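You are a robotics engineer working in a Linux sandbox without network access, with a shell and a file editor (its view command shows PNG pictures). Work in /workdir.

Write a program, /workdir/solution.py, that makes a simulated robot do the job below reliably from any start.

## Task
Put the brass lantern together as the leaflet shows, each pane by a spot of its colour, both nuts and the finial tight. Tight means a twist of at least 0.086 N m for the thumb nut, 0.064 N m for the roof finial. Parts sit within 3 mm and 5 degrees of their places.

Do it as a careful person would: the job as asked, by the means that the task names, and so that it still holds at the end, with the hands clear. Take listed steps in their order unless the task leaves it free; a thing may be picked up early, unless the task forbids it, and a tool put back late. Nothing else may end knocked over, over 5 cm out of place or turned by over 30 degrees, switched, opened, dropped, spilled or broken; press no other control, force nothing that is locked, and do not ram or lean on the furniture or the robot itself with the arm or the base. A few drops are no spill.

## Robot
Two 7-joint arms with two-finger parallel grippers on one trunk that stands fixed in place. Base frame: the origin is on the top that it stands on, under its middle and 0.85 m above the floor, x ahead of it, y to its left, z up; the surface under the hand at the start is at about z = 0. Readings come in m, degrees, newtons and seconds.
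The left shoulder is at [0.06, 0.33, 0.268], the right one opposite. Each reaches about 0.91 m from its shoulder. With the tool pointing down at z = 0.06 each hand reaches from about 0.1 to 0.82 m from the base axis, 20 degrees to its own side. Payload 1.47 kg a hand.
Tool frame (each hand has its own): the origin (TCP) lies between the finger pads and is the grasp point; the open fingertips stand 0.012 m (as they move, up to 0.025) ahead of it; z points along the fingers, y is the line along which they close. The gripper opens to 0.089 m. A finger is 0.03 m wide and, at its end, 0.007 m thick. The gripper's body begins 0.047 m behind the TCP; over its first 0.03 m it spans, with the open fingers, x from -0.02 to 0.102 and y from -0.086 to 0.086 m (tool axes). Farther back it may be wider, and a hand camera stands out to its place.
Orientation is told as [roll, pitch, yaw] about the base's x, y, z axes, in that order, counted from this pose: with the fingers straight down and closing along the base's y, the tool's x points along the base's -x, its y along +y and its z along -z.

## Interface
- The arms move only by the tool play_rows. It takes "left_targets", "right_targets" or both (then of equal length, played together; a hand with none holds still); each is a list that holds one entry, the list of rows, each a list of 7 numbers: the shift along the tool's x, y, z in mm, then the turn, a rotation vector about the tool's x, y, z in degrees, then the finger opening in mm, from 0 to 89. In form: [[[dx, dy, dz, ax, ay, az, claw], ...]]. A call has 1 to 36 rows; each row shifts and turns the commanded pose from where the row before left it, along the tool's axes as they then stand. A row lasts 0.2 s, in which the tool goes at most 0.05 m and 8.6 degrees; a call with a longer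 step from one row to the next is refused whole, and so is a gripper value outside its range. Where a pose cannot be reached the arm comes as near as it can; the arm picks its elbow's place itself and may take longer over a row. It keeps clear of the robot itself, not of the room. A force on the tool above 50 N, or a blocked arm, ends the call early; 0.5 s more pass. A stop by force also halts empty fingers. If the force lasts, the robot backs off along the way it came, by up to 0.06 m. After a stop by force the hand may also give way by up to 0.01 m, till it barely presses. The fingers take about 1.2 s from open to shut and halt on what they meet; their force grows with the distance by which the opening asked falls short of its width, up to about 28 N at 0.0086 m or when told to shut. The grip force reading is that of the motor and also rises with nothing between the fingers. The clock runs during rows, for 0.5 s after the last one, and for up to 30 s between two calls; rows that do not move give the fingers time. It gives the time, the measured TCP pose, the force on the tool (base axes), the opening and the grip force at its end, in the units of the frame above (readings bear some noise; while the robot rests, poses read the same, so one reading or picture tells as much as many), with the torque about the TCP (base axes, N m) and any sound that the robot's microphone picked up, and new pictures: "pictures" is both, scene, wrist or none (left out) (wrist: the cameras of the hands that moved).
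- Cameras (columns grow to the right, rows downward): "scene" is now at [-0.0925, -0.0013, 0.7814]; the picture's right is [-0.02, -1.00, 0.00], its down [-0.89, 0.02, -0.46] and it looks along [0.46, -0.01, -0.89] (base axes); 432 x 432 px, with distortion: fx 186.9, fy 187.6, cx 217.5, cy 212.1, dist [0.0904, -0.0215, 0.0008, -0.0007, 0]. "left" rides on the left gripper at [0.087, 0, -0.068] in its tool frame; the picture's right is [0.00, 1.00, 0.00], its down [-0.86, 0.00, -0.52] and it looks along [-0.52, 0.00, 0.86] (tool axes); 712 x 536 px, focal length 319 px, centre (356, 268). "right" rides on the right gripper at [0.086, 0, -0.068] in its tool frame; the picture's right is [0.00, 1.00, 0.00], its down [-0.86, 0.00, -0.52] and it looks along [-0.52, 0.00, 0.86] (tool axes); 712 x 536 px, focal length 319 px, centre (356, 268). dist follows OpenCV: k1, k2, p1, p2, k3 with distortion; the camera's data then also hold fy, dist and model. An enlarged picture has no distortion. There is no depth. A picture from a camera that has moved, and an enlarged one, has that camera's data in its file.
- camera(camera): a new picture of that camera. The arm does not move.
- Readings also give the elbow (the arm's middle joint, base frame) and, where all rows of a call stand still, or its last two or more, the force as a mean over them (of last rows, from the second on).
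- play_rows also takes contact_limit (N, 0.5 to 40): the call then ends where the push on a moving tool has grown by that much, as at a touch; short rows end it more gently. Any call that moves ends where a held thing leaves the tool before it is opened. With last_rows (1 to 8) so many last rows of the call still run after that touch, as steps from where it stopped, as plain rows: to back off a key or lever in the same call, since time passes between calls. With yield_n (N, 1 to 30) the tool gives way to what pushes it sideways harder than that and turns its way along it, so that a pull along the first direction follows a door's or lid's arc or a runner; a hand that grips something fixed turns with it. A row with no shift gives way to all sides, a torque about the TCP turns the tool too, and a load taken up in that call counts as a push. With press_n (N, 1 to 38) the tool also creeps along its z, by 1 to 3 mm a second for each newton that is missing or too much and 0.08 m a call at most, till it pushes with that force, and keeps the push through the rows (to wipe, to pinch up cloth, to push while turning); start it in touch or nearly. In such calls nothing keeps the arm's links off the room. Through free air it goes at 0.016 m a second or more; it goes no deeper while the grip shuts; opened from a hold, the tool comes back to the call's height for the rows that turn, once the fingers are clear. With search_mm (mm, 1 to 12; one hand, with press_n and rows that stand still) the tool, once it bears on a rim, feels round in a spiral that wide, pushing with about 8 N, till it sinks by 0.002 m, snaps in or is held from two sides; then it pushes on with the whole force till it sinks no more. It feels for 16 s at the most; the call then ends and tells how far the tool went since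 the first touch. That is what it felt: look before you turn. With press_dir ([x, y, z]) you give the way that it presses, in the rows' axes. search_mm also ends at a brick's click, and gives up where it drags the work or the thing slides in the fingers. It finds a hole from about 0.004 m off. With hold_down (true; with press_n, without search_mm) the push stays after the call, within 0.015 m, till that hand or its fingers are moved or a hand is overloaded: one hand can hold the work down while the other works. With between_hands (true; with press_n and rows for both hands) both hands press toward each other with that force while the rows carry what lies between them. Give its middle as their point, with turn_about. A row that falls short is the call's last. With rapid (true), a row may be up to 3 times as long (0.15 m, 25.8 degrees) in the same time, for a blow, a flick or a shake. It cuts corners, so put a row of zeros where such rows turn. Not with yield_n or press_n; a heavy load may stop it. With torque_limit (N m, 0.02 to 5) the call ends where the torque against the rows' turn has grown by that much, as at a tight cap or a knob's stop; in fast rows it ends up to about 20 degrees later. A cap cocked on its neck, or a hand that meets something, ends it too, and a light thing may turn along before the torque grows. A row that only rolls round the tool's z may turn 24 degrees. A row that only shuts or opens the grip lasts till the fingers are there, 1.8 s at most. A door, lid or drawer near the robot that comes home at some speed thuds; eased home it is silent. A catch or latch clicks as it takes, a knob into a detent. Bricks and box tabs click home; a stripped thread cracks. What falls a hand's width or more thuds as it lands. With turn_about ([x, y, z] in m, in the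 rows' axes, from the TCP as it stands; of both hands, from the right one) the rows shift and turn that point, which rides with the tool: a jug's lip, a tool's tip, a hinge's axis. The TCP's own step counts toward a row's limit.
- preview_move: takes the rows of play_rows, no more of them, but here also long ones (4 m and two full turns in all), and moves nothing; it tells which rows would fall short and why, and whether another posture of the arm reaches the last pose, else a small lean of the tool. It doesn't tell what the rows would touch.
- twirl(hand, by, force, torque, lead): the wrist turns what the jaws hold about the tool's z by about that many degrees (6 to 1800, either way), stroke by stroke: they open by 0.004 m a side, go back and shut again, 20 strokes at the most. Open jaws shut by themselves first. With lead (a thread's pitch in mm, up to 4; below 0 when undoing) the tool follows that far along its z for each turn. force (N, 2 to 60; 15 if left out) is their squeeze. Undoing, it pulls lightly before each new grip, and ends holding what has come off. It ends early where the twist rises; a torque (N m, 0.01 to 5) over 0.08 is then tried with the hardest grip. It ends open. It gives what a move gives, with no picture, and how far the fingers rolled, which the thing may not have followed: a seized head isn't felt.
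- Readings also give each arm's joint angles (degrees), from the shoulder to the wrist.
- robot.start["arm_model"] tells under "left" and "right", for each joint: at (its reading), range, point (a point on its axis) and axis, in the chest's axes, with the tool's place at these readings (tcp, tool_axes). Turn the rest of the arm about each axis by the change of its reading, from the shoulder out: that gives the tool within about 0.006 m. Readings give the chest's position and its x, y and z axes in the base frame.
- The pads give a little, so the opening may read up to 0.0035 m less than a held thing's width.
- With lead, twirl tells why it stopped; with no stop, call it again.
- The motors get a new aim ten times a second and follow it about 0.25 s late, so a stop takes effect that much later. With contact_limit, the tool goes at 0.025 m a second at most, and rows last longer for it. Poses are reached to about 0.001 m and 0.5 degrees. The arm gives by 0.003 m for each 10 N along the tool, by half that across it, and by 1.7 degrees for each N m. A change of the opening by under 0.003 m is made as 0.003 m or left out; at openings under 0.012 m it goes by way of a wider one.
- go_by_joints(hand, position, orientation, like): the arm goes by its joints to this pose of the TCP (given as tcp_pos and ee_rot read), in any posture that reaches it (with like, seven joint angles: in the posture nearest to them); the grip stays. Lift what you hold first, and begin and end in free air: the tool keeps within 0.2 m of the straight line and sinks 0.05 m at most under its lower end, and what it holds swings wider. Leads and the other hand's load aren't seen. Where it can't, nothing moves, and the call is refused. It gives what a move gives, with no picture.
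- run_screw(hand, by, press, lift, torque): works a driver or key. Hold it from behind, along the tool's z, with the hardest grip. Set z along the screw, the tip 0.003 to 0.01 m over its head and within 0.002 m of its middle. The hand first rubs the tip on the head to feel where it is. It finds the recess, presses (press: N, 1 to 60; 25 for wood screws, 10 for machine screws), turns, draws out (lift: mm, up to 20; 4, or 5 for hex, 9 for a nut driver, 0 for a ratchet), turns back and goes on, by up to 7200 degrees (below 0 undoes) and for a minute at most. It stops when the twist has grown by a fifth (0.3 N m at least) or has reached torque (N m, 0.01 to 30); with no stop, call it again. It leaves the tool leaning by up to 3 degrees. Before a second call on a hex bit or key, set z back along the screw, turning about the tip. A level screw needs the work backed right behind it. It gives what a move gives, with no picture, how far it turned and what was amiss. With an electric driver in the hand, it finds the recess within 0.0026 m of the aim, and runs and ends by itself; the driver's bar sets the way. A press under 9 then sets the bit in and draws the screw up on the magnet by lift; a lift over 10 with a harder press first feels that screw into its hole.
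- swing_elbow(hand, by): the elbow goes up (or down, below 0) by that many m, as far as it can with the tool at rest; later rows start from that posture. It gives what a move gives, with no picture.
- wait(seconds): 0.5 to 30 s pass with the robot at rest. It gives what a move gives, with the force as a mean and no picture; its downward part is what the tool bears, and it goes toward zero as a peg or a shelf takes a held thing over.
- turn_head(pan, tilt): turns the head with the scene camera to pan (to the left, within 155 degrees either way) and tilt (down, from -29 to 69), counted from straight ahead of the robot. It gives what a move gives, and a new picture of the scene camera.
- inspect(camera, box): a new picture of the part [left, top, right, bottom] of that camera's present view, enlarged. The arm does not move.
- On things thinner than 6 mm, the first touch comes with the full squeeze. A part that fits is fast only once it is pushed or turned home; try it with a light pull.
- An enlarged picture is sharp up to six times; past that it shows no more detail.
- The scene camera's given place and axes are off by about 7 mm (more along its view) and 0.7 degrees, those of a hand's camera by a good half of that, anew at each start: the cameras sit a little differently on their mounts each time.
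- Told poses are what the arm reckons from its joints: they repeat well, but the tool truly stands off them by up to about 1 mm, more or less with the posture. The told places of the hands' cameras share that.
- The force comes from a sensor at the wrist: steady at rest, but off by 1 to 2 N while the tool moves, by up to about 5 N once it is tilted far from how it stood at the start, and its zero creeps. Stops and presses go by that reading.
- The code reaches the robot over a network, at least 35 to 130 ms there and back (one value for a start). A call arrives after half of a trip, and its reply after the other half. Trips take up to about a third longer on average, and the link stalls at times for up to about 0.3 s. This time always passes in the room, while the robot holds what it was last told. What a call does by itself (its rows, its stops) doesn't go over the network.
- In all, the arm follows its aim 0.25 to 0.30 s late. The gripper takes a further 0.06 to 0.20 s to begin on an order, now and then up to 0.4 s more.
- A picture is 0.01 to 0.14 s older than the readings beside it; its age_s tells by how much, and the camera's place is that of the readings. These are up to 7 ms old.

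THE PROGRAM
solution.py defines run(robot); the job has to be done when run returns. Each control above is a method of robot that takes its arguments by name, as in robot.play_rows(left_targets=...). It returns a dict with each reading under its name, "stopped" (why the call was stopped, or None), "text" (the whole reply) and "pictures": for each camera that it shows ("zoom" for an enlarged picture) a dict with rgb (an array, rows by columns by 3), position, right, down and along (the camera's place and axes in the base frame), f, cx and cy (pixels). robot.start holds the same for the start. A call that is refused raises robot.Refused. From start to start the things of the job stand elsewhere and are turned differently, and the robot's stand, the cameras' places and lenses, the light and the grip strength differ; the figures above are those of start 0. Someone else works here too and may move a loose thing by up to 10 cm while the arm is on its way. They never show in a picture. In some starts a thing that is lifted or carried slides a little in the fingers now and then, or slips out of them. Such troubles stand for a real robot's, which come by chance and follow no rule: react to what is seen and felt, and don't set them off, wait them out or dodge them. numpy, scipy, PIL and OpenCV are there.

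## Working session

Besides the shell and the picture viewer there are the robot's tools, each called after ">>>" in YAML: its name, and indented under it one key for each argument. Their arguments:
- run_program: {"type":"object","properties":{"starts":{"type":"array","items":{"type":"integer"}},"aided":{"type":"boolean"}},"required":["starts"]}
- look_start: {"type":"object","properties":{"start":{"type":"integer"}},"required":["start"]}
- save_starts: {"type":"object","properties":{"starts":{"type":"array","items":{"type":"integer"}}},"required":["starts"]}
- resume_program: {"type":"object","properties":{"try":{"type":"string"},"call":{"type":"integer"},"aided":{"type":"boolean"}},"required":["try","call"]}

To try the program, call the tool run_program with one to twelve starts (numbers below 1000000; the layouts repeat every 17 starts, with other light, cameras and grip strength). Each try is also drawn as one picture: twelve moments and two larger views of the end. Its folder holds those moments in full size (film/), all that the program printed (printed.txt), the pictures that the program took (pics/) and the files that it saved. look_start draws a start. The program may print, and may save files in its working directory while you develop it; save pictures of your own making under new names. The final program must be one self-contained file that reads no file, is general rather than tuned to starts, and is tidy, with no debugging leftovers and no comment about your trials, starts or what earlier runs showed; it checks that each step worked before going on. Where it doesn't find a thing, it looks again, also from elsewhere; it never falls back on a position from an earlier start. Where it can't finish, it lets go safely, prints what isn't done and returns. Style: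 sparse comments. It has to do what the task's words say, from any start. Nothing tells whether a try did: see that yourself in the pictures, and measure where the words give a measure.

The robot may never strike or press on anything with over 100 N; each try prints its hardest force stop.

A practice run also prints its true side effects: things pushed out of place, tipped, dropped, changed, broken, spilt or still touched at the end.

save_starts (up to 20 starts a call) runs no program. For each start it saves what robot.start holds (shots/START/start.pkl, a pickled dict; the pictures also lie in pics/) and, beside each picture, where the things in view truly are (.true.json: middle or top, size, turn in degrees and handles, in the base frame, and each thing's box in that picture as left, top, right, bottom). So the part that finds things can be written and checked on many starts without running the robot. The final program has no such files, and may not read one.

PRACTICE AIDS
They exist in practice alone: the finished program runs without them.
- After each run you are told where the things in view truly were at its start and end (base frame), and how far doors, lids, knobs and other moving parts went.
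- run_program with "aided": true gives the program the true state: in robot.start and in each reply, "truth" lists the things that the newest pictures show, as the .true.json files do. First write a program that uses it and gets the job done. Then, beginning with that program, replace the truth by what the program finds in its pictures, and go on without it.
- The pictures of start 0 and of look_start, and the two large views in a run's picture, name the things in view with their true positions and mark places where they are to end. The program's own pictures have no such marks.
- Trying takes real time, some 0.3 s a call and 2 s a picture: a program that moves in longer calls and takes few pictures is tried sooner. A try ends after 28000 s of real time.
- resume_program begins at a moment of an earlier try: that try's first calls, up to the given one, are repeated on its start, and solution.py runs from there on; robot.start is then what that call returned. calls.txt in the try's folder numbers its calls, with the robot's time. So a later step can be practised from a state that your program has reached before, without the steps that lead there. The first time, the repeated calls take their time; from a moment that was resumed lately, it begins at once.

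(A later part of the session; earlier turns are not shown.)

```bash
cd /workdir/dev; wc -l *.py; ls /workdir/runs | tail -20
```

```text
Racks: slot 5, rails 6 wide x 14 high x 50. Pane tapered 2.7x1.2 at BOTH ends (reversible). Pane slot in crown: +-1.5 mm in-plane.
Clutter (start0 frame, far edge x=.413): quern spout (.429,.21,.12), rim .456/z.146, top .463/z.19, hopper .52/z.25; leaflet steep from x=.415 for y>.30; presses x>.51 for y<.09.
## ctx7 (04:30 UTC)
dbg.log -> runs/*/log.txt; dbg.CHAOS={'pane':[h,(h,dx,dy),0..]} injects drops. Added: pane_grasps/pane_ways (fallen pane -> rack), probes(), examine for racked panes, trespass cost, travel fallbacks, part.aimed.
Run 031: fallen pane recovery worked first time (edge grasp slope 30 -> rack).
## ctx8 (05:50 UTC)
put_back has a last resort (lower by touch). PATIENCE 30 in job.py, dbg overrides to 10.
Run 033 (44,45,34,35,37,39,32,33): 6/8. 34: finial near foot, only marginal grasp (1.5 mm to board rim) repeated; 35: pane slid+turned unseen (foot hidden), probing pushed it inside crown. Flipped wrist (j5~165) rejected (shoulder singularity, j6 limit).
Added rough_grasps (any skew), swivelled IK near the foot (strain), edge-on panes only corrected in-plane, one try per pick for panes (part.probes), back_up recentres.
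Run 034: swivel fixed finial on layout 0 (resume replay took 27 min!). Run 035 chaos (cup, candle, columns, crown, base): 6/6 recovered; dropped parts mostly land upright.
   223 arm.py
    18 build.py
     8 data.py
    90 dbg.py
    61 dims.py
     4 ed.py
   242 find.py
   697 job.py
    28 kin0.py
    60 lib0.py
    15 mkstates.py
    13 mont.py
   108 parts.py
   237 plan.py
    11 show.py
    11 t_c.py
    12 t_c2.py
    25 t_dbg.py
    42 t_find.py
    13 t_flip.py
    12 t_m2.py
     9 t_mask.py
    13 t_nut.py
    11 t_nut2.py
    22 t_pane.py
    14 t_pane2.py
    18 t_pane3.py
    26 t_plan.py
    25 t_prev.py
    26 t_prev2.py
    26 t_prev3.py
    37 t_why.py
    19 t_x.py
    16 t_y.py
   317 vis.py
  2509 total
033_start33
033_start34
033_start35
033_start37
033_start39
033_start44
033_start45
034_start34
035_start0
035_start1
035_start12
035_start2
035_start3
035_start7
036_start38
036_start40
036_start42
036_start43
036_start47
036_start48
```

```bash
cd /workdir/dev; cat job.py
```

```text
from plan import *

# ---------------------------------------------------------------- the job

OVERVIEW = [136, 0, 576, 331]
LOOKOUTS = [[(.36, .32, 12, 20), (.29, .08, 180, 10)], [(.29, .3, 180, 10), (.36, .1, 0, 20)]]
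STEPS = [[CUP], [CANDLE], [COLUMN], [CROWN], PANES.values(), [ROOF], [NUT], [FINIAL]]
HOVER, AHEAD = .02, .47
PATIENCE, MOST_STEPS = 30, 150


class Part:
    def __init__(self, kind):
        self.kind, self.rank, self.moves, self.tight = kind, 0, 0, False
        self.pose = self.seat = self.aimed = self.rack = None
        self.probes = itertools.cycle(probes((2.5, 0), (5, 0)) if kind.flat else probes((1.2, 0), (0, 1.2)))

    @property
    def cloud(self):
        return apply(self.pose, self.kind.shape.cloud)


class Load:
    """A part in a hand."""

    def __init__(self, arm, part, grasp):
        self.arm, self.part, self.grasp, self.origin, self.held = arm, part, grasp, part.pose, inv(grasp.pose)

    def hand_at(self, pose):
        return pose @ inv(self.held)


def canonical(kind, T):
    """The same placement, with a reversible part's top up and a round part's x axis as high as can be."""
    if kind.reversible and T[2, 2] < 0:
        T = T @ upended(kind)
    return T if kind.symmetry else T @ spin(heading(T[2]))


def probes(first, second):
    """Offsets (mm) at which to try a place: twice at its middle, then to both sides along two steps."""
    return [shift(*np.multiply(step, sign * MM))
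            for step, signs in ((first, (0, 0, 1, -1)), (second, (1, -1))) for sign in signs]


class Job:
    def __init__(self, robot):
        self.arms = [Arm(robot, 'left'), Arm(robot, 'right')]
        self.parts = [Part(kind) for kind in KIT]
        self.base = self.parts[0]
        self.base.seat = np.eye(4)
        self.board, self.busy, self.colours = None, None, None
        self.fixtures, self.shunned, self.intent, self.load = np.zeros((0, 3)), [], None, None
        self.lookouts = itertools.cycle(LOOKOUTS)

    # ---- what is known

    def solids(self, *but):
        return [(p.kind.shape, p.pose) for p in self.parts if p.pose is not None and p not in but]

    def obstacles(self, *but):
        return np.vstack([self.fixtures, *(apply(T, shape.cloud) for shape, T in self.solids(*but))])

    def seated(self, *kinds):
        return [p for p in self.parts if p.seat is not None and (p.kind in kinds or not kinds)]

    def movable(self):
        return [p for p in self.parts if p.pose is not None and p.seat is None and not p.kind.symmetry]

    def move_lantern(self, part, pose):
        for p in self.seated():
            p.pose = pose @ inv(part.seat) @ p.seat

    # ---- moving about

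    def travel(self, arm, T, load=np.zeros((0, 3))):
        """Take the hand, and the load points that ride with it, over everything to T."""
        self.employ(arm)
        body = np.vstack([hand_shape(round(arm.width / MM)).points, (.06, 0, -.3), load])
        ceiling = self.obstacles()[:, 2].max(initial=.13) + .025
        wall = self.board.pose[0, 3] + self.board.half[0] + .09 if self.board else AHEAD

        def extent(P, way):
            along = P[:3, 2] @ way
            return P[:3, 3] @ way + (body[:, 2] * along + np.hypot(*body.T[:2]) * np.sqrt(max(1 - along ** 2, 0))).max()

        def aloft(P):
            return shift(min(wall - extent(P, [1, 0, 0]), 0), 0, max(ceiling + extent(P, -UP), 0)) @ P

        def over(joints):
            return aloft(arm.forward(joints)[0])

        bound = self.intent and self.intent[0] is arm and near(self.intent[1], T, .25, 20)
        joints = arm.solve(T, arm.solve(self.intent[1])) if bound else None
        joints = arm.solve(T) if joints is None else joints
        tops = [] if joints is None else [arm.way_up(T, joints, aloft(T)[2, 3] - less) for less in (0, .015)]
        if not any(tops):
            raise OutOfReach('the place is out of reach')
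        top, joints = next(filter(None, tops))
        higher = arm.solve(aloft(top), joints)
        last = joints if higher is None else higher
        arm.rise(aloft(arm.aim)[2, 3])
        with contextlib.suppress(OutOfReach):
            arm.line(aloft(arm.aim))
        for joints in np.linspace(arm.joints, last, int(np.abs(last - arm.joints)[:6].max() / .6) + 2)[1:]:
            try:
                arm.jump(over(joints), joints)
            except OutOfReach:
                with contextlib.suppress(OutOfReach):
                    arm.line(*map(over, np.linspace(arm.joints, joints, 13)[1:]))
        if not near(arm.pose, over(last), .08, 15):
            raise OutOfReach('the arm finds no way there')
        if not arm.line(top, T, pace=.005, touch=TOUCH):
            raise Setback('something is in the way')

    def employ(self, arm):
        """Get the other arm out of this one's way."""
        if self.busy not in (arm, None):
            self.rest(self.busy)
        self.busy = arm

    def rest(self, arm):
        self.busy = None
        self.travel(arm, arm.rest)
        self.busy = None

    # ---- looking

    def overview(self):
        views, places = [], next(self.lookouts)
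        for arm in self.arms:
            for x, y, yaw, pitch in places:
                self.travel(arm, frame(tool_axes(yaw * arm.side, pitch), (x, y * arm.side, .335)))
                views.append(arm.view(OVERVIEW))
                views[-1].arm = arm
        return views

    def calibrate(self, arm):
        """Work out how the hand's camera sits, from views of the base all round."""
        base, views = self.base, []
        for yaw, height in ((20, .27), (110, .21), (200, .27), (290, .21)):
            R = tool_axes(arm.side * (yaw - 30))
            self.travel(arm, frame(R, np.r_[base.pose[:2, 3], height] - .03 * R[:, 0]))
            views.append(arm.zoom(base.cloud, 2 * MM))
        for reach in (10 * MM, 2 * MM):
            fits = [fit(BASE.shape, base.pose, [view], spread(6, 2), reach, self.solids(base)) for view in views]
            seen = [inv(view.pose) @ f.pose for view, f in zip(views, fits)]

            def misfit(x):
                mount, pose = twist(x[:6]), base.pose @ twist(x[6:])
                points = apply(pose, BASE.shape.cloud)
                return np.concatenate([x[:6] / spread(4, .5), [(self.board.level(points) - points[:, 2]).max() / (.2 * MM)],
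                                       *(untwist(inv(pose) @ view.told @ mount @ T) / spread(.5, .15)
                                         for view, T in zip(views, seen))])
            result = least_squares(misfit, np.zeros(12), x_scale=MM)
            arm.mount, base.pose = twist(result.x[:6]), base.pose @ twist(result.x[6:])
            for view in views:
                view.pose = view.told @ arm.mount
        log('calib', arm.name, result.x[:6] / spread(1, 1), base.pose[:3, 3], [round(f.share, 2) for f in fits], np.abs(result.fun).max())
        if np.abs(result.fun).max() > 6 or min(f.share for f in fits) < .35:
            raise Setback('the base did not stay in place')
        base.pose = sixth(BASE, base.pose, views)

    def zone(self, margin):
        """The cells of the grid in which to look: on the board and round it, but for the robot's feet."""
        feet = [np.linalg.norm(GRID - arm.shoulder[:2], axis=2) > .075 for arm in self.arms]
        return np.all([*feet, self.board.inside(np.dstack([GRID, GRID[..., 0]])) > -margin], axis=0)

    def still_there(self, kind, pose, views, others):
        """The pose at which these views show a thing, if that is about where it was."""
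        T, share, _ = refine(kind, [pose], views, others, self.board.level, 4 * kind.large)
        match = agreement(kind, T, views, [evidence(view, kind.paint, others) for view in views])
        return T if share * match > .2 and near(T @ shift(*kind.middle), pose @ shift(*kind.middle), .01) else None

    def search(self, views):
        """Check everything against these views and look for what is not where it was."""
        log('views', views=views)
        solids = [placed(solid, part.seat) for part in self.seated() for solid in part.kind.shape.solids]
        yaw = heading(self.base.pose[:3, 0])
        lantern = Kind('lantern', solids, [[turn(UP, yaw + a) for a in range(-30, 31, 6)]], symmetry=180)
        for part in self.parts:
            if part.pose is not None and part.seat is None:
                if self.still_there(part.kind, part.pose, views, self.solids(part)) is None:
                    part.pose = None
        loose = self.solids(*self.seated())
        T = self.still_there(lantern, self.base.pose, views, loose)
        for _, T in [(lantern, T)] if T is not None else find([lantern], views, self.board, loose, self.zone(.1)):
            if len(self.seated()) > 1:
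                T = frame(turn(UP, heading(T[:3, 0]) - yaw) @ self.base.pose[:3, :3], np.r_[T[:2, 3], self.base.pose[2, 3]])
            if not near(T, self.base.pose, 3 * MM, 2):
                log('lantern moved', T[:3, 3], heading(T[:3, 0]) - yaw)
                self.move_lantern(self.base, T if self.seated(COLUMN) else sixth(BASE, T, views))
        lost = [part for part in self.parts if part.pose is None]
        for kind, T in find([part.kind for part in lost], views, self.board, self.solids(), self.zone(.18)):
            next(p for p in lost if p.kind is kind and p.pose is None).pose = canonical(kind, T)
        log('search', [(p.kind.name, None if p.pose is None else (apply(p.pose, p.kind.middle).round(3).tolist(), round(angle(p.pose[:3, 2], UP)), round(heading(p.pose[:3, 0])))) for p in lost if len(lost) < 9 or p.pose is None or p.pose[2, 2] < .995])

    def look_into_lantern(self, part):
        """See whether a lost part has stayed in the seat that it was last brought to."""
        arm, kind, views = min(self.arms, key=lambda a: abs(a.shoulder[1] - self.base.pose[1, 3])), part.kind, []
        for yaw in (90, 210):
            R = tool_axes(yaw * arm.side)
            self.travel(arm, frame(R, np.r_[self.base.pose[:2, 3], .26] - .03 * R[:, 0]))
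            views.append(self.sight_lantern(arm))
        proud, others = THREAD * (kind in TORQUES), self.solids()
        T, share, _ = fit(kind.shape, self.base.pose @ part.aimed @ shift(z=proud), views,
                          spread((1, 1, .7 + proud / MM), 1), 3 * MM, others)
        painted = not kind.flat or agreement(kind, T, views, [evidence(view, kind.paint, []) for view in views]) > .3
        log('into', kind.name, share, painted, show=(views[0], kind.shape, T))
        if share > .5 and painted:
            part.pose, part.seat = T, part.aimed

    def take_stock(self):
        self.put_back()
        self.search(self.overview())
        for part in self.parts:
            if part.pose is None and part.aimed is not None:
                self.look_into_lantern(part)

    def get_ready(self):
        for arm in self.arms:
            self.rest(arm)
        views = self.overview()
        self.board = Board(views)
        found = find([BASE], views[1::2], self.board, [], self.zone(.08))
        if not found:
            raise Setback('the base is nowhere to be seen')
        self.base.pose = found[0][1]
        for arm in self.arms[::-1]:
            self.calibrate(arm)
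        for view in views:
            view.pose = view.told @ view.arm.mount
        self.board = Board(views)
        self.search(views)
        self.colours = self.spot_colours(views)
        self.fixtures = self.find_fixtures()
        log('board', self.board.pose[:2, 3], self.board.half, self.colours)

    def spot_colours(self, views):
        """The colour of the spot by each side of the base; facing sides share one."""
        votes = np.zeros((3, 3))
        for k, view in itertools.product(range(6), views):
            points = apply(self.base.pose @ side(k) @ shift(SPOT_CIRCLE), circle(4, 16)[0])
            x, y = view.project(points[view.shows(points)]).round().astype(int).T
            votes[k % 3] += [view.masks[colour][y, x].sum() for colour in COLOURS]
        order = max(itertools.permutations(range(3)), key=lambda order: votes[range(3), order].sum())
        return [COLOURS[i] for i in order] * 2

    def find_fixtures(self):
        """Points of the board's rim, and of the racks, pegs and rails that the parts stand on."""
        corners = self.board.half * [[1, 1], [1, -1], [-1, -1], [-1, 1], [1, 1]]
        rim = np.vstack([np.linspace(a, b, 150) for a, b in zip(corners, corners[1:])])
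        points = [apply(self.board.pose, np.c_[rim, np.full(len(rim), BOARD_TOP - 2 * MM)])]
        for part in (part for part in self.parts if part.pose is not None):
            if racked(part.kind, part.pose):
                part.rack = part.pose
                points.append(apply(part.pose, RACK.cloud))
            if part.kind is COLUMN:
                points.append(apply(part.pose, PEG.cloud))
            if part.kind is CROWN:
                points.append(apply(frame(self.board.pose[:3, :3], part.pose[:3, 3]), RAILS.cloud))
        return np.vstack(points)

    def sight(self, arm, part, views=()):
        """Measure a loose part anew from where the hand is; returns the view."""
        view, others = arm.zoom(part.cloud), self.solids(part)
        T, share, _ = refine(part.kind, [part.pose], [view, *views], others, self.board.level, 5)
        match = agreement(part.kind, T, [view], [evidence(view, part.kind.paint, others)])
        log('sight', part.kind.name, apply(T, part.kind.middle), 'd', apply(T, part.kind.middle) - apply(part.pose, part.kind.middle), 'tilt', angle(T[:3, 2], UP), share, match, show=(view, part.kind.shape, T))
        if share * (1 + match) < .55:
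            raise Setback(f'the {part.kind.name} is not where it was')
        part.pose = T
        return view

    def sight_lantern(self, arm, blockers=()):
        """Measure the lantern anew by its uppermost large part."""
        anchor = [p for kind in (BASE, CROWN, ROOF) for p in self.seated(kind)][-1]
        view = arm.zoom(anchor.cloud, 2 * MM)

        def measure(step):
            return fit(anchor.kind.shape, anchor.pose @ step, [view], spread((4, 4, 1), (.2, .2, 2)), 5 * MM,
                       [*self.solids(anchor), *blockers])

        T, share, _ = found = measure(np.eye(4))
        if share < .45:
            steps = [shift(x * MM, y * MM) @ spin(a) for x in (-4, 4) for y in (-4, 4) for a in (-6, 0, 6)]
            T, share, _ = best([found, *map(measure, steps)])
        log('lantern', anchor.kind.name, T[:3, 3], 'd', untwist(inv(anchor.pose) @ T) / spread(1, 1), share, show=(view, anchor.kind.shape, T))
        if share < .35:
            raise Setback('the lantern is not where it was')
        self.move_lantern(anchor, T)
        return view

    def sight_hold(self, load):
        """Measure how a part sits in the hand, in which it may have slid; returns whether that could be told."""
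        arm, kind, pads = load.arm, load.part.kind, shift(z=.015)
        T, prior = arm.pose @ load.held, spread((2, .7, 2), (3, 3, 2) if kind.large else (.7, 3, .5))
< truncated lines 298-444 >
...     top = self.sight_stud(load, self.base.pose @ seat @ shift(z=entry))
            goal, slide = shift(z=THREAD - entry) @ top, entry - THREAD
            short = self.lower(load, goal, slide)
            if short > slide / 3:
                reply = arm.play([np.zeros(6)] * 5, press_n=6, search_mm=4)
                short = (arm.pose @ load.held - goal)[2, 3] - told(reply, 'sank') * 2 * MM
                log('feel', short / MM, reply.get(f'the {arm.name} tool went since the first touch'))
            if -THREAD < short < slide / 3:
                part.pose, part.seat, self.load = frame(goal[:3, :3], (arm.pose @ load.held)[:3, 3]), seat, None
                arm.fingers(load.grasp.opening)
                arm.line(part.pose @ load.grasp.pose, pace=.002)
                return self.tighten(arm, part)
            self.back_up(load, top, 0)
        raise Setback(f'the {part.kind.name} does not go onto its thread')

    def tighten(self, arm, part):
        """Twirl the nut between the open fingers till it is tight, and see that it is down on its seat."""
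        kind = part.kind
        for _ in range(4):
            reply = arm.call('twirl', hand=arm.name, by=900, force=15, torque=TORQUES[kind], lead=PITCH)
            log('twirl', arm.pose[:3, 3], arm.width, {k: v for k, v in reply.items() if not k.startswith(('left', 'right', 'chest', 'head', 'text', 'pict'))})
            if reply['stopped']:
                break
        part.pose = frame(part.pose[:3, :3], np.r_[arm.pose[:2, 3], (self.base.pose @ part.seat)[2, 3]])
        self.let_go(arm, kind.width + 4 * MM)
        view = arm.zoom(part.cloud)
        T, share, _ = fit(kind.shape, part.pose, [view], spread((.7, .7, 4), .5), 5 * MM)
        log('tight', (T - part.pose)[:3, 3] / MM, share, show=(view, kind.shape, T))
        if not told(reply, 'torque asked') or share < .3 or T[2, 3] - part.pose[2, 3] > 3 * MM:
            raise Setback(f'the {kind.name} is not tight')
        part.tight = True

    # ---- deciding

    def seats(self, kind):
        """The free seats for a kind in the base's frame, each with the height above it at which it is entered."""
        if kind is COLUMN:
            seats = [(corner(k) @ shift(z=FLOOR), (ROD_TOP if k % 3 == 0 else SHORT_ROD_TOP) - FLOOR) for k in range(6)]
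        elif kind is NUT:
            seats = [(corner(k) @ shift(z=ROOF_SEAT + ROOF_PLATE), ROD_TOP - ROOF_SEAT - ROOF_PLATE) for k in (0, 3)]
        elif kind.flat:
            seats = [(side(k) @ shift(PANE_CIRCLE, 0, FLOOR) @ spin(90), ROOF_SEAT - FLOOR)
                     for k in range(6) if self.colours[k] == kind.paint]
        else:
            z, top = {CUP: (FLOOR, FLOOR + 6 * MM), CANDLE: (FLOOR + 3.5 * MM, FLOOR + CUP.height),
                      CROWN: (CROWN_SEAT, ROD_TOP), ROOF: (ROOF_SEAT, ROD_TOP),
                      FINIAL: (ROOF_SEAT + NECK_TOP, ROOF_SEAT + STUD_TOP)}[kind]
            seats = [(shift(z=z), top - z)]
        return [(T, entry) for T, entry in seats if all(apart(T, p.seat)[0] > .01 for p in self.seated(kind))]

    def planner(self, *without):
        return Planner(self.arms, self.board, self.obstacles(*without), self.shunned, without[0].kind.tip if without else 0)

    def examine(self, part):
        """Close views of both ends of a part that does not stand upright, or of both faces of a pane that does."""
        if part.pose[2, 2] > .98 and not part.kind.flat:
            return []
        middle, planner = apply(part.pose, part.kind.middle), self.planner()
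        screens = np.vstack([apply(T, shape.triangles) for shape, T in self.solids(part)
                             if shape is BASE.shape or near(T, part.pose, .2)])
        options = []
        for arm, yaw, (pitch, aside) in itertools.product(self.arms, range(0, 360, 30), ((0, 0), (0, .05), (-15, .02))):
            R = tool_axes(yaw, pitch)
            T = frame(R, np.r_[middle[:2], planner.height] + aside * unit(R[:, 0] * [1, 1, 0]))
            eye = (T @ arm.camera)[:3, 3]
            cost = planner.hand_cost(T, arm.width, arm.width) + planner.reach(arm, T)[0] + (arm is not self.busy)
            options.append((cost + 10 * (hidden(eye, part.cloud[::5], screens).mean() + aside), arm, T, eye - middle))
        across = 1 if part.kind.flat and abs(part.pose[2, 1]) < .7 else 0 if part.pose[2, 2] < -.98 else 2
        views, axis = [], unit(part.pose[:3, across] * [1, 1, 0])
        for end in (axis, -axis):
            _, arm, T, _ = min(options, key=lambda o: o[0] + 12 * max(.35 - unit(o[3]) @ end, 0))
            self.intent = arm, T
            self.travel(arm, T)
            views.append(self.sight(arm, part, views))
        part.pose = canonical(part.kind, part.pose)
        return views

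    def advance(self, part):
        """Bring a part to its seat, or else into a better position for that."""
        kind, views = part.kind, self.examine(part)
        if part.seat is None:
            seats = [(T @ spin(a), entry) for T, entry in self.seats(kind) for a in range(0, 360, kind.symmetry or 15)]
        else:
            seats = [(inv(self.base.pose) @ part.pose, 0)]
        goals = [(0, self.base.pose @ T) for T, _ in seats]
        choice = part.pose[2, 2] > .7 and self.planner(part).pick(part, top_grasps(kind), lambda _: goals, self.busy)
        if not choice:
            return self.reposition(part, views)
        _, arm, grasp, index, _ = choice
        log('plan seat', kind.name, arm.name, heading(-(part.pose @ grasp.pose)[:3, 0]), heading(-(choice.goal @ grasp.pose)[:3, 0]), 'cost', choice.cost, 'tilt', angle(grasp.pose[:3, 2], -UP))
        if part.seat is None:
            (self.screw_on if kind in TORQUES else self.insert)(self.pick(arm, part, grasp, views), *seats[index])
        else:
            self.reach(arm, part, grasp)
            self.tighten(arm, part)

    def round_ways(self, part, planner, reserved):
        """(cost, grasps, goals) for standing a round part in a free place, and for laying it where that can be done."""
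        kind = part.kind
        spots = [(cost + min(planner.access(frame(tool_axes(a), point + .03 * UP), kind.width) for a in range(0, 360, 90)),
                  point) for cost, point in planner.spots(part.pose[:3, 3], reserved)]

        def standing(grasp):
            R = np.eye(3) if grasp.slope is None else turn(grasp.pose[:3, 1], -lean_for(kind, grasp.slope))
            return [(cost, shift(*(point - [0, 0, (kind.shape.points @ R[2]).min()])) @ spin(a) @ frame(R))
                    for cost, point in spots for a in range(0, 360, 20)]

        @functools.cache
        def lying():
            hand = shift(.03, 0, kind.height) @ frame(turn([0, 1, 0], -125))
            return [(cost + planner.access(T @ hand, kind.width), T) for cost, point in spots for a in range(0, 360, 30)
                    for T in [self.board.rest(kind, turn(UP, a) @ turn([0, 1, 0], -90), point[:2])]]

        if part.pose[2, 2] > .98:
            yield 0, top_grasps(kind), standing
        grasps = side_grasps(kind, part.pose, self.board)
        yield 3 * (part.pose[2, 2] > .98), [g for g in grasps if g.slope is not None], standing
        if part.pose[2, 2] < .98:
            yield (9 + 6 * part.moves, grasps + rough_grasps(kind, part.pose, self.board),
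                   lambda grasp: [(cost, T @ spin(-grasp.roll)) for cost, T in lying()])

    def pane_ways(self, part, planner):
        """(cost, grasps, goals) for standing a fallen pane in a free rack, and for laying it where that can be done."""
        kind, others = part.kind, cKDTree(np.vstack([apply(T, shape.cloud) for shape, T in self.solids(part)]))
        racks = [frame(align(p.rack[:3, 2], UP) @ p.rack[:3, :3], np.r_[p.rack[:2, 3], BOARD_TOP])
                 for p in self.parts if p.rack is not None]
        racks = [(min(g.cost + planner.access(T @ g.pose, g.width) for g in top_grasps(kind)[::2]), T) for T in racks
                 if others.query(apply(T, kind.shape.cloud))[0].min() > .012 and not near(T, part.pose, .005, 5)]
        standing = [(cost, T @ S) for cost, T in racks for S in pane_turns(kind)]

        @functools.cache
        def lying():
            raising = [(planner.goal(arm, g, standing)[0], arm, g)
                       for g in edge_grasps(kind, (30, 45), [84], [3.1])[::2] for arm in self.arms]
            places = [(cost, self.board.rest(kind, turn(UP, a) @ turn([1, 0, 0], 90), point[:2]))
                      for cost, point in planner.spots(part.pose[:3, 3], (), .056, 6) for a in range(0, 360, 30)]
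            places = [(cost + min(planner.goal(arm, g, [(more, T)])[0] for more, arm, g in raising), T) for cost, T in places]
            return [(cost, T @ S) for cost, T in places for S in pane_turns(kind)]

        yield 0, pane_grasps(kind) + top_grasps(kind), lambda _: standing
        if not racked(kind, part.pose):
            yield 5 + 6 * part.moves, pane_grasps(kind), lambda _: lying()

    def reposition(self, part, views, reserved=()):
        """Bring a loose part into a better position away from the reserved points, or else move a neighbour."""
        kind, planner, least, choice = part.kind, self.planner(part), np.inf, None
        ways = self.pane_ways(part, planner) if kind.flat else self.round_ways(part, planner, reserved)
        for extra, grasps, goals in ways if part.seat is None and not kind.large and part.moves < 8 else ():
            if least > extra + 3 and (better := planner.pick(part, grasps, goals, self.busy, least - extra)):
                least, choice = better.cost + extra, better
        if choice:
            log('plan move', kind.name, choice.arm.name, choice.grasp.slope, (part.pose @ choice.grasp.pose)[:3, 2], choice.goal[:3, 3], choice.goal[:3, 2], least)
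            part.moves += 1
            return self.set_down(self.pick(choice.arm, part, choice.grasp, views), choice.goal)
        neighbours = [p for p in self.movable() if p.kind is not kind and near(p.pose, part.pose, .13)]
        if neighbours and not reserved:
            nearest = min(neighbours, key=lambda p: apart(p.pose, part.pose)[0])
            return self.reposition(nearest, self.examine(nearest), [circle(r, 0)[0] + part.pose[:3, 3] for r in (50, 100)])
        part.rank += 1
        raise Setback(f'there is no way to take the {kind.name}')

    def settle_base(self):
        """Move the base, or a part in its way, so that it comes to stand flat in the middle of the board."""
        base, R = self.base, align(self.base.pose[:3, 2], UP) @ self.base.pose[:3, :3]
        fixed = self.obstacles(base, *self.movable())
        fixed, sites = cKDTree(fixed[fixed[:, 2] > BOARD_TOP + MM, :2]), []
        along = apply(inv(self.board.pose), base.pose[:3, 3])[1]
        for x, y in itertools.product((-.02, 0, .02), np.arange(-.15, .15, .005)):
            goal = frame(R, apply(self.board.pose, (x, along + y, BOARD_TOP)))
            swept = np.vstack([circle(r, 0, 36)[0] + point for r in (30, 60, 81)
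                               for point in np.linspace(base.pose[:3, 3], goal[:3, 3], 8)[2:]])
            gap, tree = fixed.query(apply(goal, BASE.shape.cloud)[:, :2])[0].min(), cKDTree(swept[:, :2])
            blockers = [p for p in self.movable() if tree.query(p.cloud[:, :2])[0].min() < .012]
            cost = len(blockers) + 3 * max(1 - gap / .04, 0) + abs(y) / .1 + abs(x) / .04
            cost += 20 * (gap < .008) + 10 * (fixed.query(swept[:, :2])[0].min() < 2 * MM)
            sites.append((cost, goal, swept, blockers))
        _, goal, swept, blockers = min(sites, key=lambda site: site[0])
        if blockers:
            return self.reposition(blockers[0], self.examine(blockers[0]), [swept])
        choice = self.planner(base).pick(base, top_grasps(BASE), lambda _: [(0, goal)], self.busy)
        if not choice:
            base.rank += 1
            raise Setback('there is no way to take the base')
        log('plan base', choice.arm.name, goal[:3, 3])
        self.set_down(self.pick(choice.arm, base, choice.grasp), goal)
        self.sight_lantern(choice.arm)

    def base_unsteady(self):
        pose = self.base.pose
        return len(self.seated()) == 1 and self.base.rank < 2 and (
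            self.board.inside(pose[:3, 3]) < .075 or angle(pose[:3, 2], UP) > 2.5)

    def unfinished(self):
        """The parts still to be fitted, in the leaflet's order."""
        def rank(part):
            if part.pose is None:
                return part.seat is None, part.rank, 2
            remote = min(np.linalg.norm((part.pose[:3, 3] - arm.shoulder)[:2]) for arm in self.arms)
            return part.seat is None, part.rank, part.kind.flat and not racked(part.kind, part.pose), -part.moves, -remote
        return [part for step in STEPS for part in sorted((p for p in self.parts if p.kind in step), key=rank)
                if part.seat is None or part.kind in TORQUES and not part.tight]

    def put_back(self):
        """Put what is held back where it came from, or else down by touch where the hand is."""
        load = self.load
        with contextlib.suppress(Setback):
            if load and load.arm.holding:
                self.set_down(load, load.origin)
        with contextlib.suppress(Setback):
            if load and load.arm.holding:
                load.arm.line(shift(z=-load.arm.aim[2, 3]) @ load.arm.aim, pace=.005, touch=TOUCH)
        if self.load:
            self.load = None
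            load.arm.fingers(load.grasp.opening)

    def assemble(self):
        setbacks, shaken = 0, False
        for _ in range(MOST_STEPS):
            if not self.unfinished() or setbacks > PATIENCE:
                return
            try:
                part, self.intent = self.unfinished()[0], None
                if self.colours is None:
                    self.get_ready()
                elif shaken:
                    self.take_stock()
                elif self.base_unsteady():
                    self.settle_base()
                elif part.pose is None:
                    raise Setback(f'the {part.kind.name} is nowhere to be seen')
                else:
                    self.advance(part)
                shaken = False
                log('SAVE')
            except Setback as trouble:
                print(f'setback: {trouble}')
                setbacks, shaken = setbacks + 1, True
                self.shunned += [self.intent] if self.intent else []

    def withdraw(self):
        """Put down what is still held and take the hands away."""
        for step in (self.put_back, *(functools.partial(self.rest, arm) for arm in self.arms if arm is self.busy)):
            try:
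                step()
            except Setback as trouble:
                print(f'setback: {trouble}')


def run(robot):
    job = Job(robot)
    job.assemble()
    job.withdraw()
    left = [part.kind.name for part in job.unfinished()]
    print('not done: ' + ', '.join(left) if left else 'the lantern is together')
```

```bash
cd /workdir/dev; sed -n 292,448p job.py
```

```text
        return view

    def sight_hold(self, load):
        """Measure how a part sits in the hand, in which it may have slid; returns whether that could be told."""
        arm, kind, pads = load.arm, load.part.kind, shift(z=.015)
        T, prior = arm.pose @ load.held, spread((2, .7, 2), (3, 3, 2) if kind.large else (.7, 3, .5))
        view = arm.zoom(apply(T, kind.shape.cloud), (14 if kind.flat else 6) * MM)
        if kind.flat and load.grasp.width == kind.width:
            load.held = inv(arm.pose) @ pane_ends(kind, T, view, spread((1.3, .01, 5), (.01, 3, .01)))
            log('hold', kind.name, untwist(load.held @ load.grasp.pose) / spread(1, 1), 1, arm.width, show=(view, kind.shape, arm.pose @ load.held))
            return True

        def measure(step):
            start = arm.pose @ pads @ step @ inv(arm.pose @ pads) @ T
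            return fit(kind.shape, start, [view], prior, 3 * MM, pivot=inv(start) @ arm.pose @ pads)

        found = measure(np.eye(4))
        if found.share < .55:
            down, axis = -arm.pose[2, :3], [0, 0, 1] if kind is BASE else [0, 1, 0]
            steps = [frame(turn(axis, a), down * by * MM) for by in (0, 5, 10, 15) for a in (0, -7, 7)]
            found = best([found, *map(measure, steps[1:])])
        log('hold', kind.name, untwist(inv(arm.pose) @ found.pose @ load.grasp.pose) / spread(1, 1), found.share, arm.width, show=(view, kind.shape, found.pose))
        if found.share > .25:
            load.held = inv(arm.pose) @ found.pose
        return found.share > .25

    def sight_stud(self, load, top):
        """The pose at the tip of a threaded rod, measured past the part in the hand."""
        arm = load.arm
        view = arm.zoom(apply(top, STUD.points))
        T, share, _ = fit(STUD, top, [view], spread((2, 2, .3), .01), 3 * MM, [(load.part.kind.shape, arm.pose @ load.held)])
        log('stud', (T - top)[:3, 3] / MM, share, show=(view, STUD, T))
        return T if share > .3 else top

    # ---- handling

    def reach(self, arm, part, grasp, views=()):
        """Bring the open fingers round a part."""
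        self.employ(arm)
        arm.fingers(grasp.opening)
        self.intent = arm, (planned := part.pose @ grasp.pose)
        self.travel(arm, planned @ shift(z=-STANDOFF))
        self.sight(arm, part, views)
        if not part.kind.symmetry:
            part.pose = part.pose @ spin(heading((inv(part.pose) @ planned @ inv(grasp.pose))[:3, 0]))
        T = part.pose @ grasp.pose
        if not near(T, planned, .015, 15):
            raise Setback(f'the {part.kind.name} lies otherwise than it seemed')
        arm.line(T @ shift(z=5 * MM - STANDOFF), pace=.01)
        if not arm.line(T, pace=.004, touch=TOUCH) and not near(arm.pose, T, 3 * MM):
            raise Setback(f'the hand met something above the {part.kind.name}')

    def pick(self, arm, part, grasp, views=()):
        self.reach(arm, part, grasp, views)
        arm.fingers(SHUT)
        log('grip', part.kind.name, arm.width, untwist(inv(part.pose @ grasp.pose) @ arm.pose) / spread(1, 1))
        if not max(grasp.width - 5 * MM, .4 * MM) < arm.width < grasp.width + 2.5 * MM:
            self.let_go(arm, max(arm.width, grasp.width))
            raise Setback(f'the fingers missed the {part.kind.name}')
        self.load, arm.holding, part.aimed = Load(arm, part, grasp), grasp.width, None
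        if racked(part.kind, part.pose):
            part.rack = part.pose
        if part is not self.base:
            part.pose = None
        arm.line(shift(z=LIFT) @ arm.aim, pace=.008)
        return self.load

    def carry(self, load, goal):
        if load.part is self.base:
            level = frame(goal[:3, :3], np.r_[self.base.pose[:2, 3], goal[2, 3]])
            load.arm.line(load.hand_at(level), load.hand_at(goal), pace=.01)
        else:
            self.travel(load.arm, load.hand_at(goal), apply(load.held, load.part.kind.shape.points))

    def let_go(self, arm, width):
        self.load = None
        arm.fingers(width + RELEASE)
        with contextlib.suppress(OutOfReach):
            arm.line(arm.aim @ shift(z=-STANDOFF), pace=.01)

    def lower(self, load, goal, entry):
        """Come down onto the goal from `entry` above it, giving way to the side; returns how far short it stopped."""
        arm, T = load.arm, load.hand_at(goal)
        arm.line(shift(z=entry + 8 * MM) @ T, shift(z=entry + 4 * MM) @ T, pace=.006)
        weight = arm.force
        for _ in range(5):
            arm.line(shift(z=-4 * MM) @ T, pace=.003, touch=TOUCH)
            short, push = arm.pose[2, 3] - T[2, 3], arm.force - weight
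            log('lowered', untwist(inv(T) @ arm.pose)[:3] / MM, short / MM, push)
            if short < 2.5 * MM or np.linalg.norm(push[:2]) < max(push[2] / 5, .7) or push[2] > 2 * TOUCH:
                break
            step = shift(*unit(push[:2]) * .6 * MM)
            T = step @ T
            arm.line(step @ arm.aim)
        return short

    def back_up(self, load, goal, entry):
        arm, above = load.arm, load.hand_at(shift(z=entry + HOVER) @ goal)
        arm.line(shift(z=(above - arm.aim)[2, 3]) @ arm.aim, above, pace=.008)

    def set_down(self, load, goal):
        part, self.intent = load.part, (load.arm, goal @ load.grasp.pose)
        self.carry(load, shift(z=.04) @ goal)
        slot = racked(part.kind, goal)
        for offset in probes((0, 2.5), (0, 5)) if slot else probes((2, 0), (0, 2)):
            entry = .03 if not self.sight_hold(load) or slot or part is self.base else 6 * MM
            if self.lower(load, goal @ offset, entry) < (6 * MM if slot else entry):
                break
            self.back_up(load, goal, entry)
        else:
            raise Setback(f'there is no room for the {part.kind.name}')
        goal = goal @ offset
        if .8 < goal[2, 2] < .999 and part.kind.lean:
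            goal = self.board.rest(part.kind, align(goal[:3, 2], UP) @ goal[:3, :3], goal[:2, 3])
        part.pose = canonical(part.kind, goal)
        self.let_go(load.arm, load.grasp.width)

    def aim(self, load, seat, entry):
        """Bring a part over its seat and measure both."""
        arm, kind = load.arm, load.part.kind
        above = shift(z=entry + HOVER) @ self.base.pose @ seat
        self.intent = arm, self.base.pose @ seat @ load.grasp.pose
        if kind is ROOF:
            aside = shift(*load.hand_at(above)[:3, 0] * -.1) @ above
            self.carry(load, shift(z=.1) @ aside)
            self.sight_lantern(arm, [(ROOF.shape, arm.pose @ load.held)])
            arm.line(load.hand_at(aside), load.hand_at(above), pace=.015)
        else:
            self.carry(load, shift(*(above - self.base.pose)[:2, 3] * .5 * kind.flat) @ above)
        load.part.aimed = seat
        if not self.sight_hold(load):
            raise Setback(f'the {kind.name} has shifted in the fingers')
        if kind is not ROOF:
            arm.line(load.hand_at(above), pace=.01)
            self.sight_lantern(arm, [(kind.shape, arm.pose @ load.held)])

    def insert(self, load, seat, entry):
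        """Lower a part into its seat. A pane that is stopped may have turned in the fingers, and has to be taken anew."""
        arm, part = load.arm, load.part
        for offset in itertools.islice(part.probes, 1 if part.kind.flat else 6):
            self.aim(load, seat, entry)
            if self.lower(load, self.base.pose @ seat @ offset, entry) < (4.5 if part.kind.flat else 3.5) * MM:
                part.pose, part.seat = self.base.pose @ seat, seat
                return self.let_go(arm, load.grasp.width)
            self.back_up(load, self.base.pose @ seat, entry)
        raise Setback(f'the {part.kind.name} does not go in')

    def screw_on(self, load, seat, entry):
        """Feel a nut onto its rod, take it again squarely and tighten it."""
        arm, part = load.arm, load.part
        for _ in range(3):
            self.aim(load, seat, entry)
            top = self.sight_stud(load, self.base.pose @ seat @ shift(z=entry))
            goal, slide = shift(z=THREAD - entry) @ top, entry - THREAD
            short = self.lower(load, goal, slide)
            if short > slide / 3:
                reply = arm.play([np.zeros(6)] * 5, press_n=6, search_mm=4)
```

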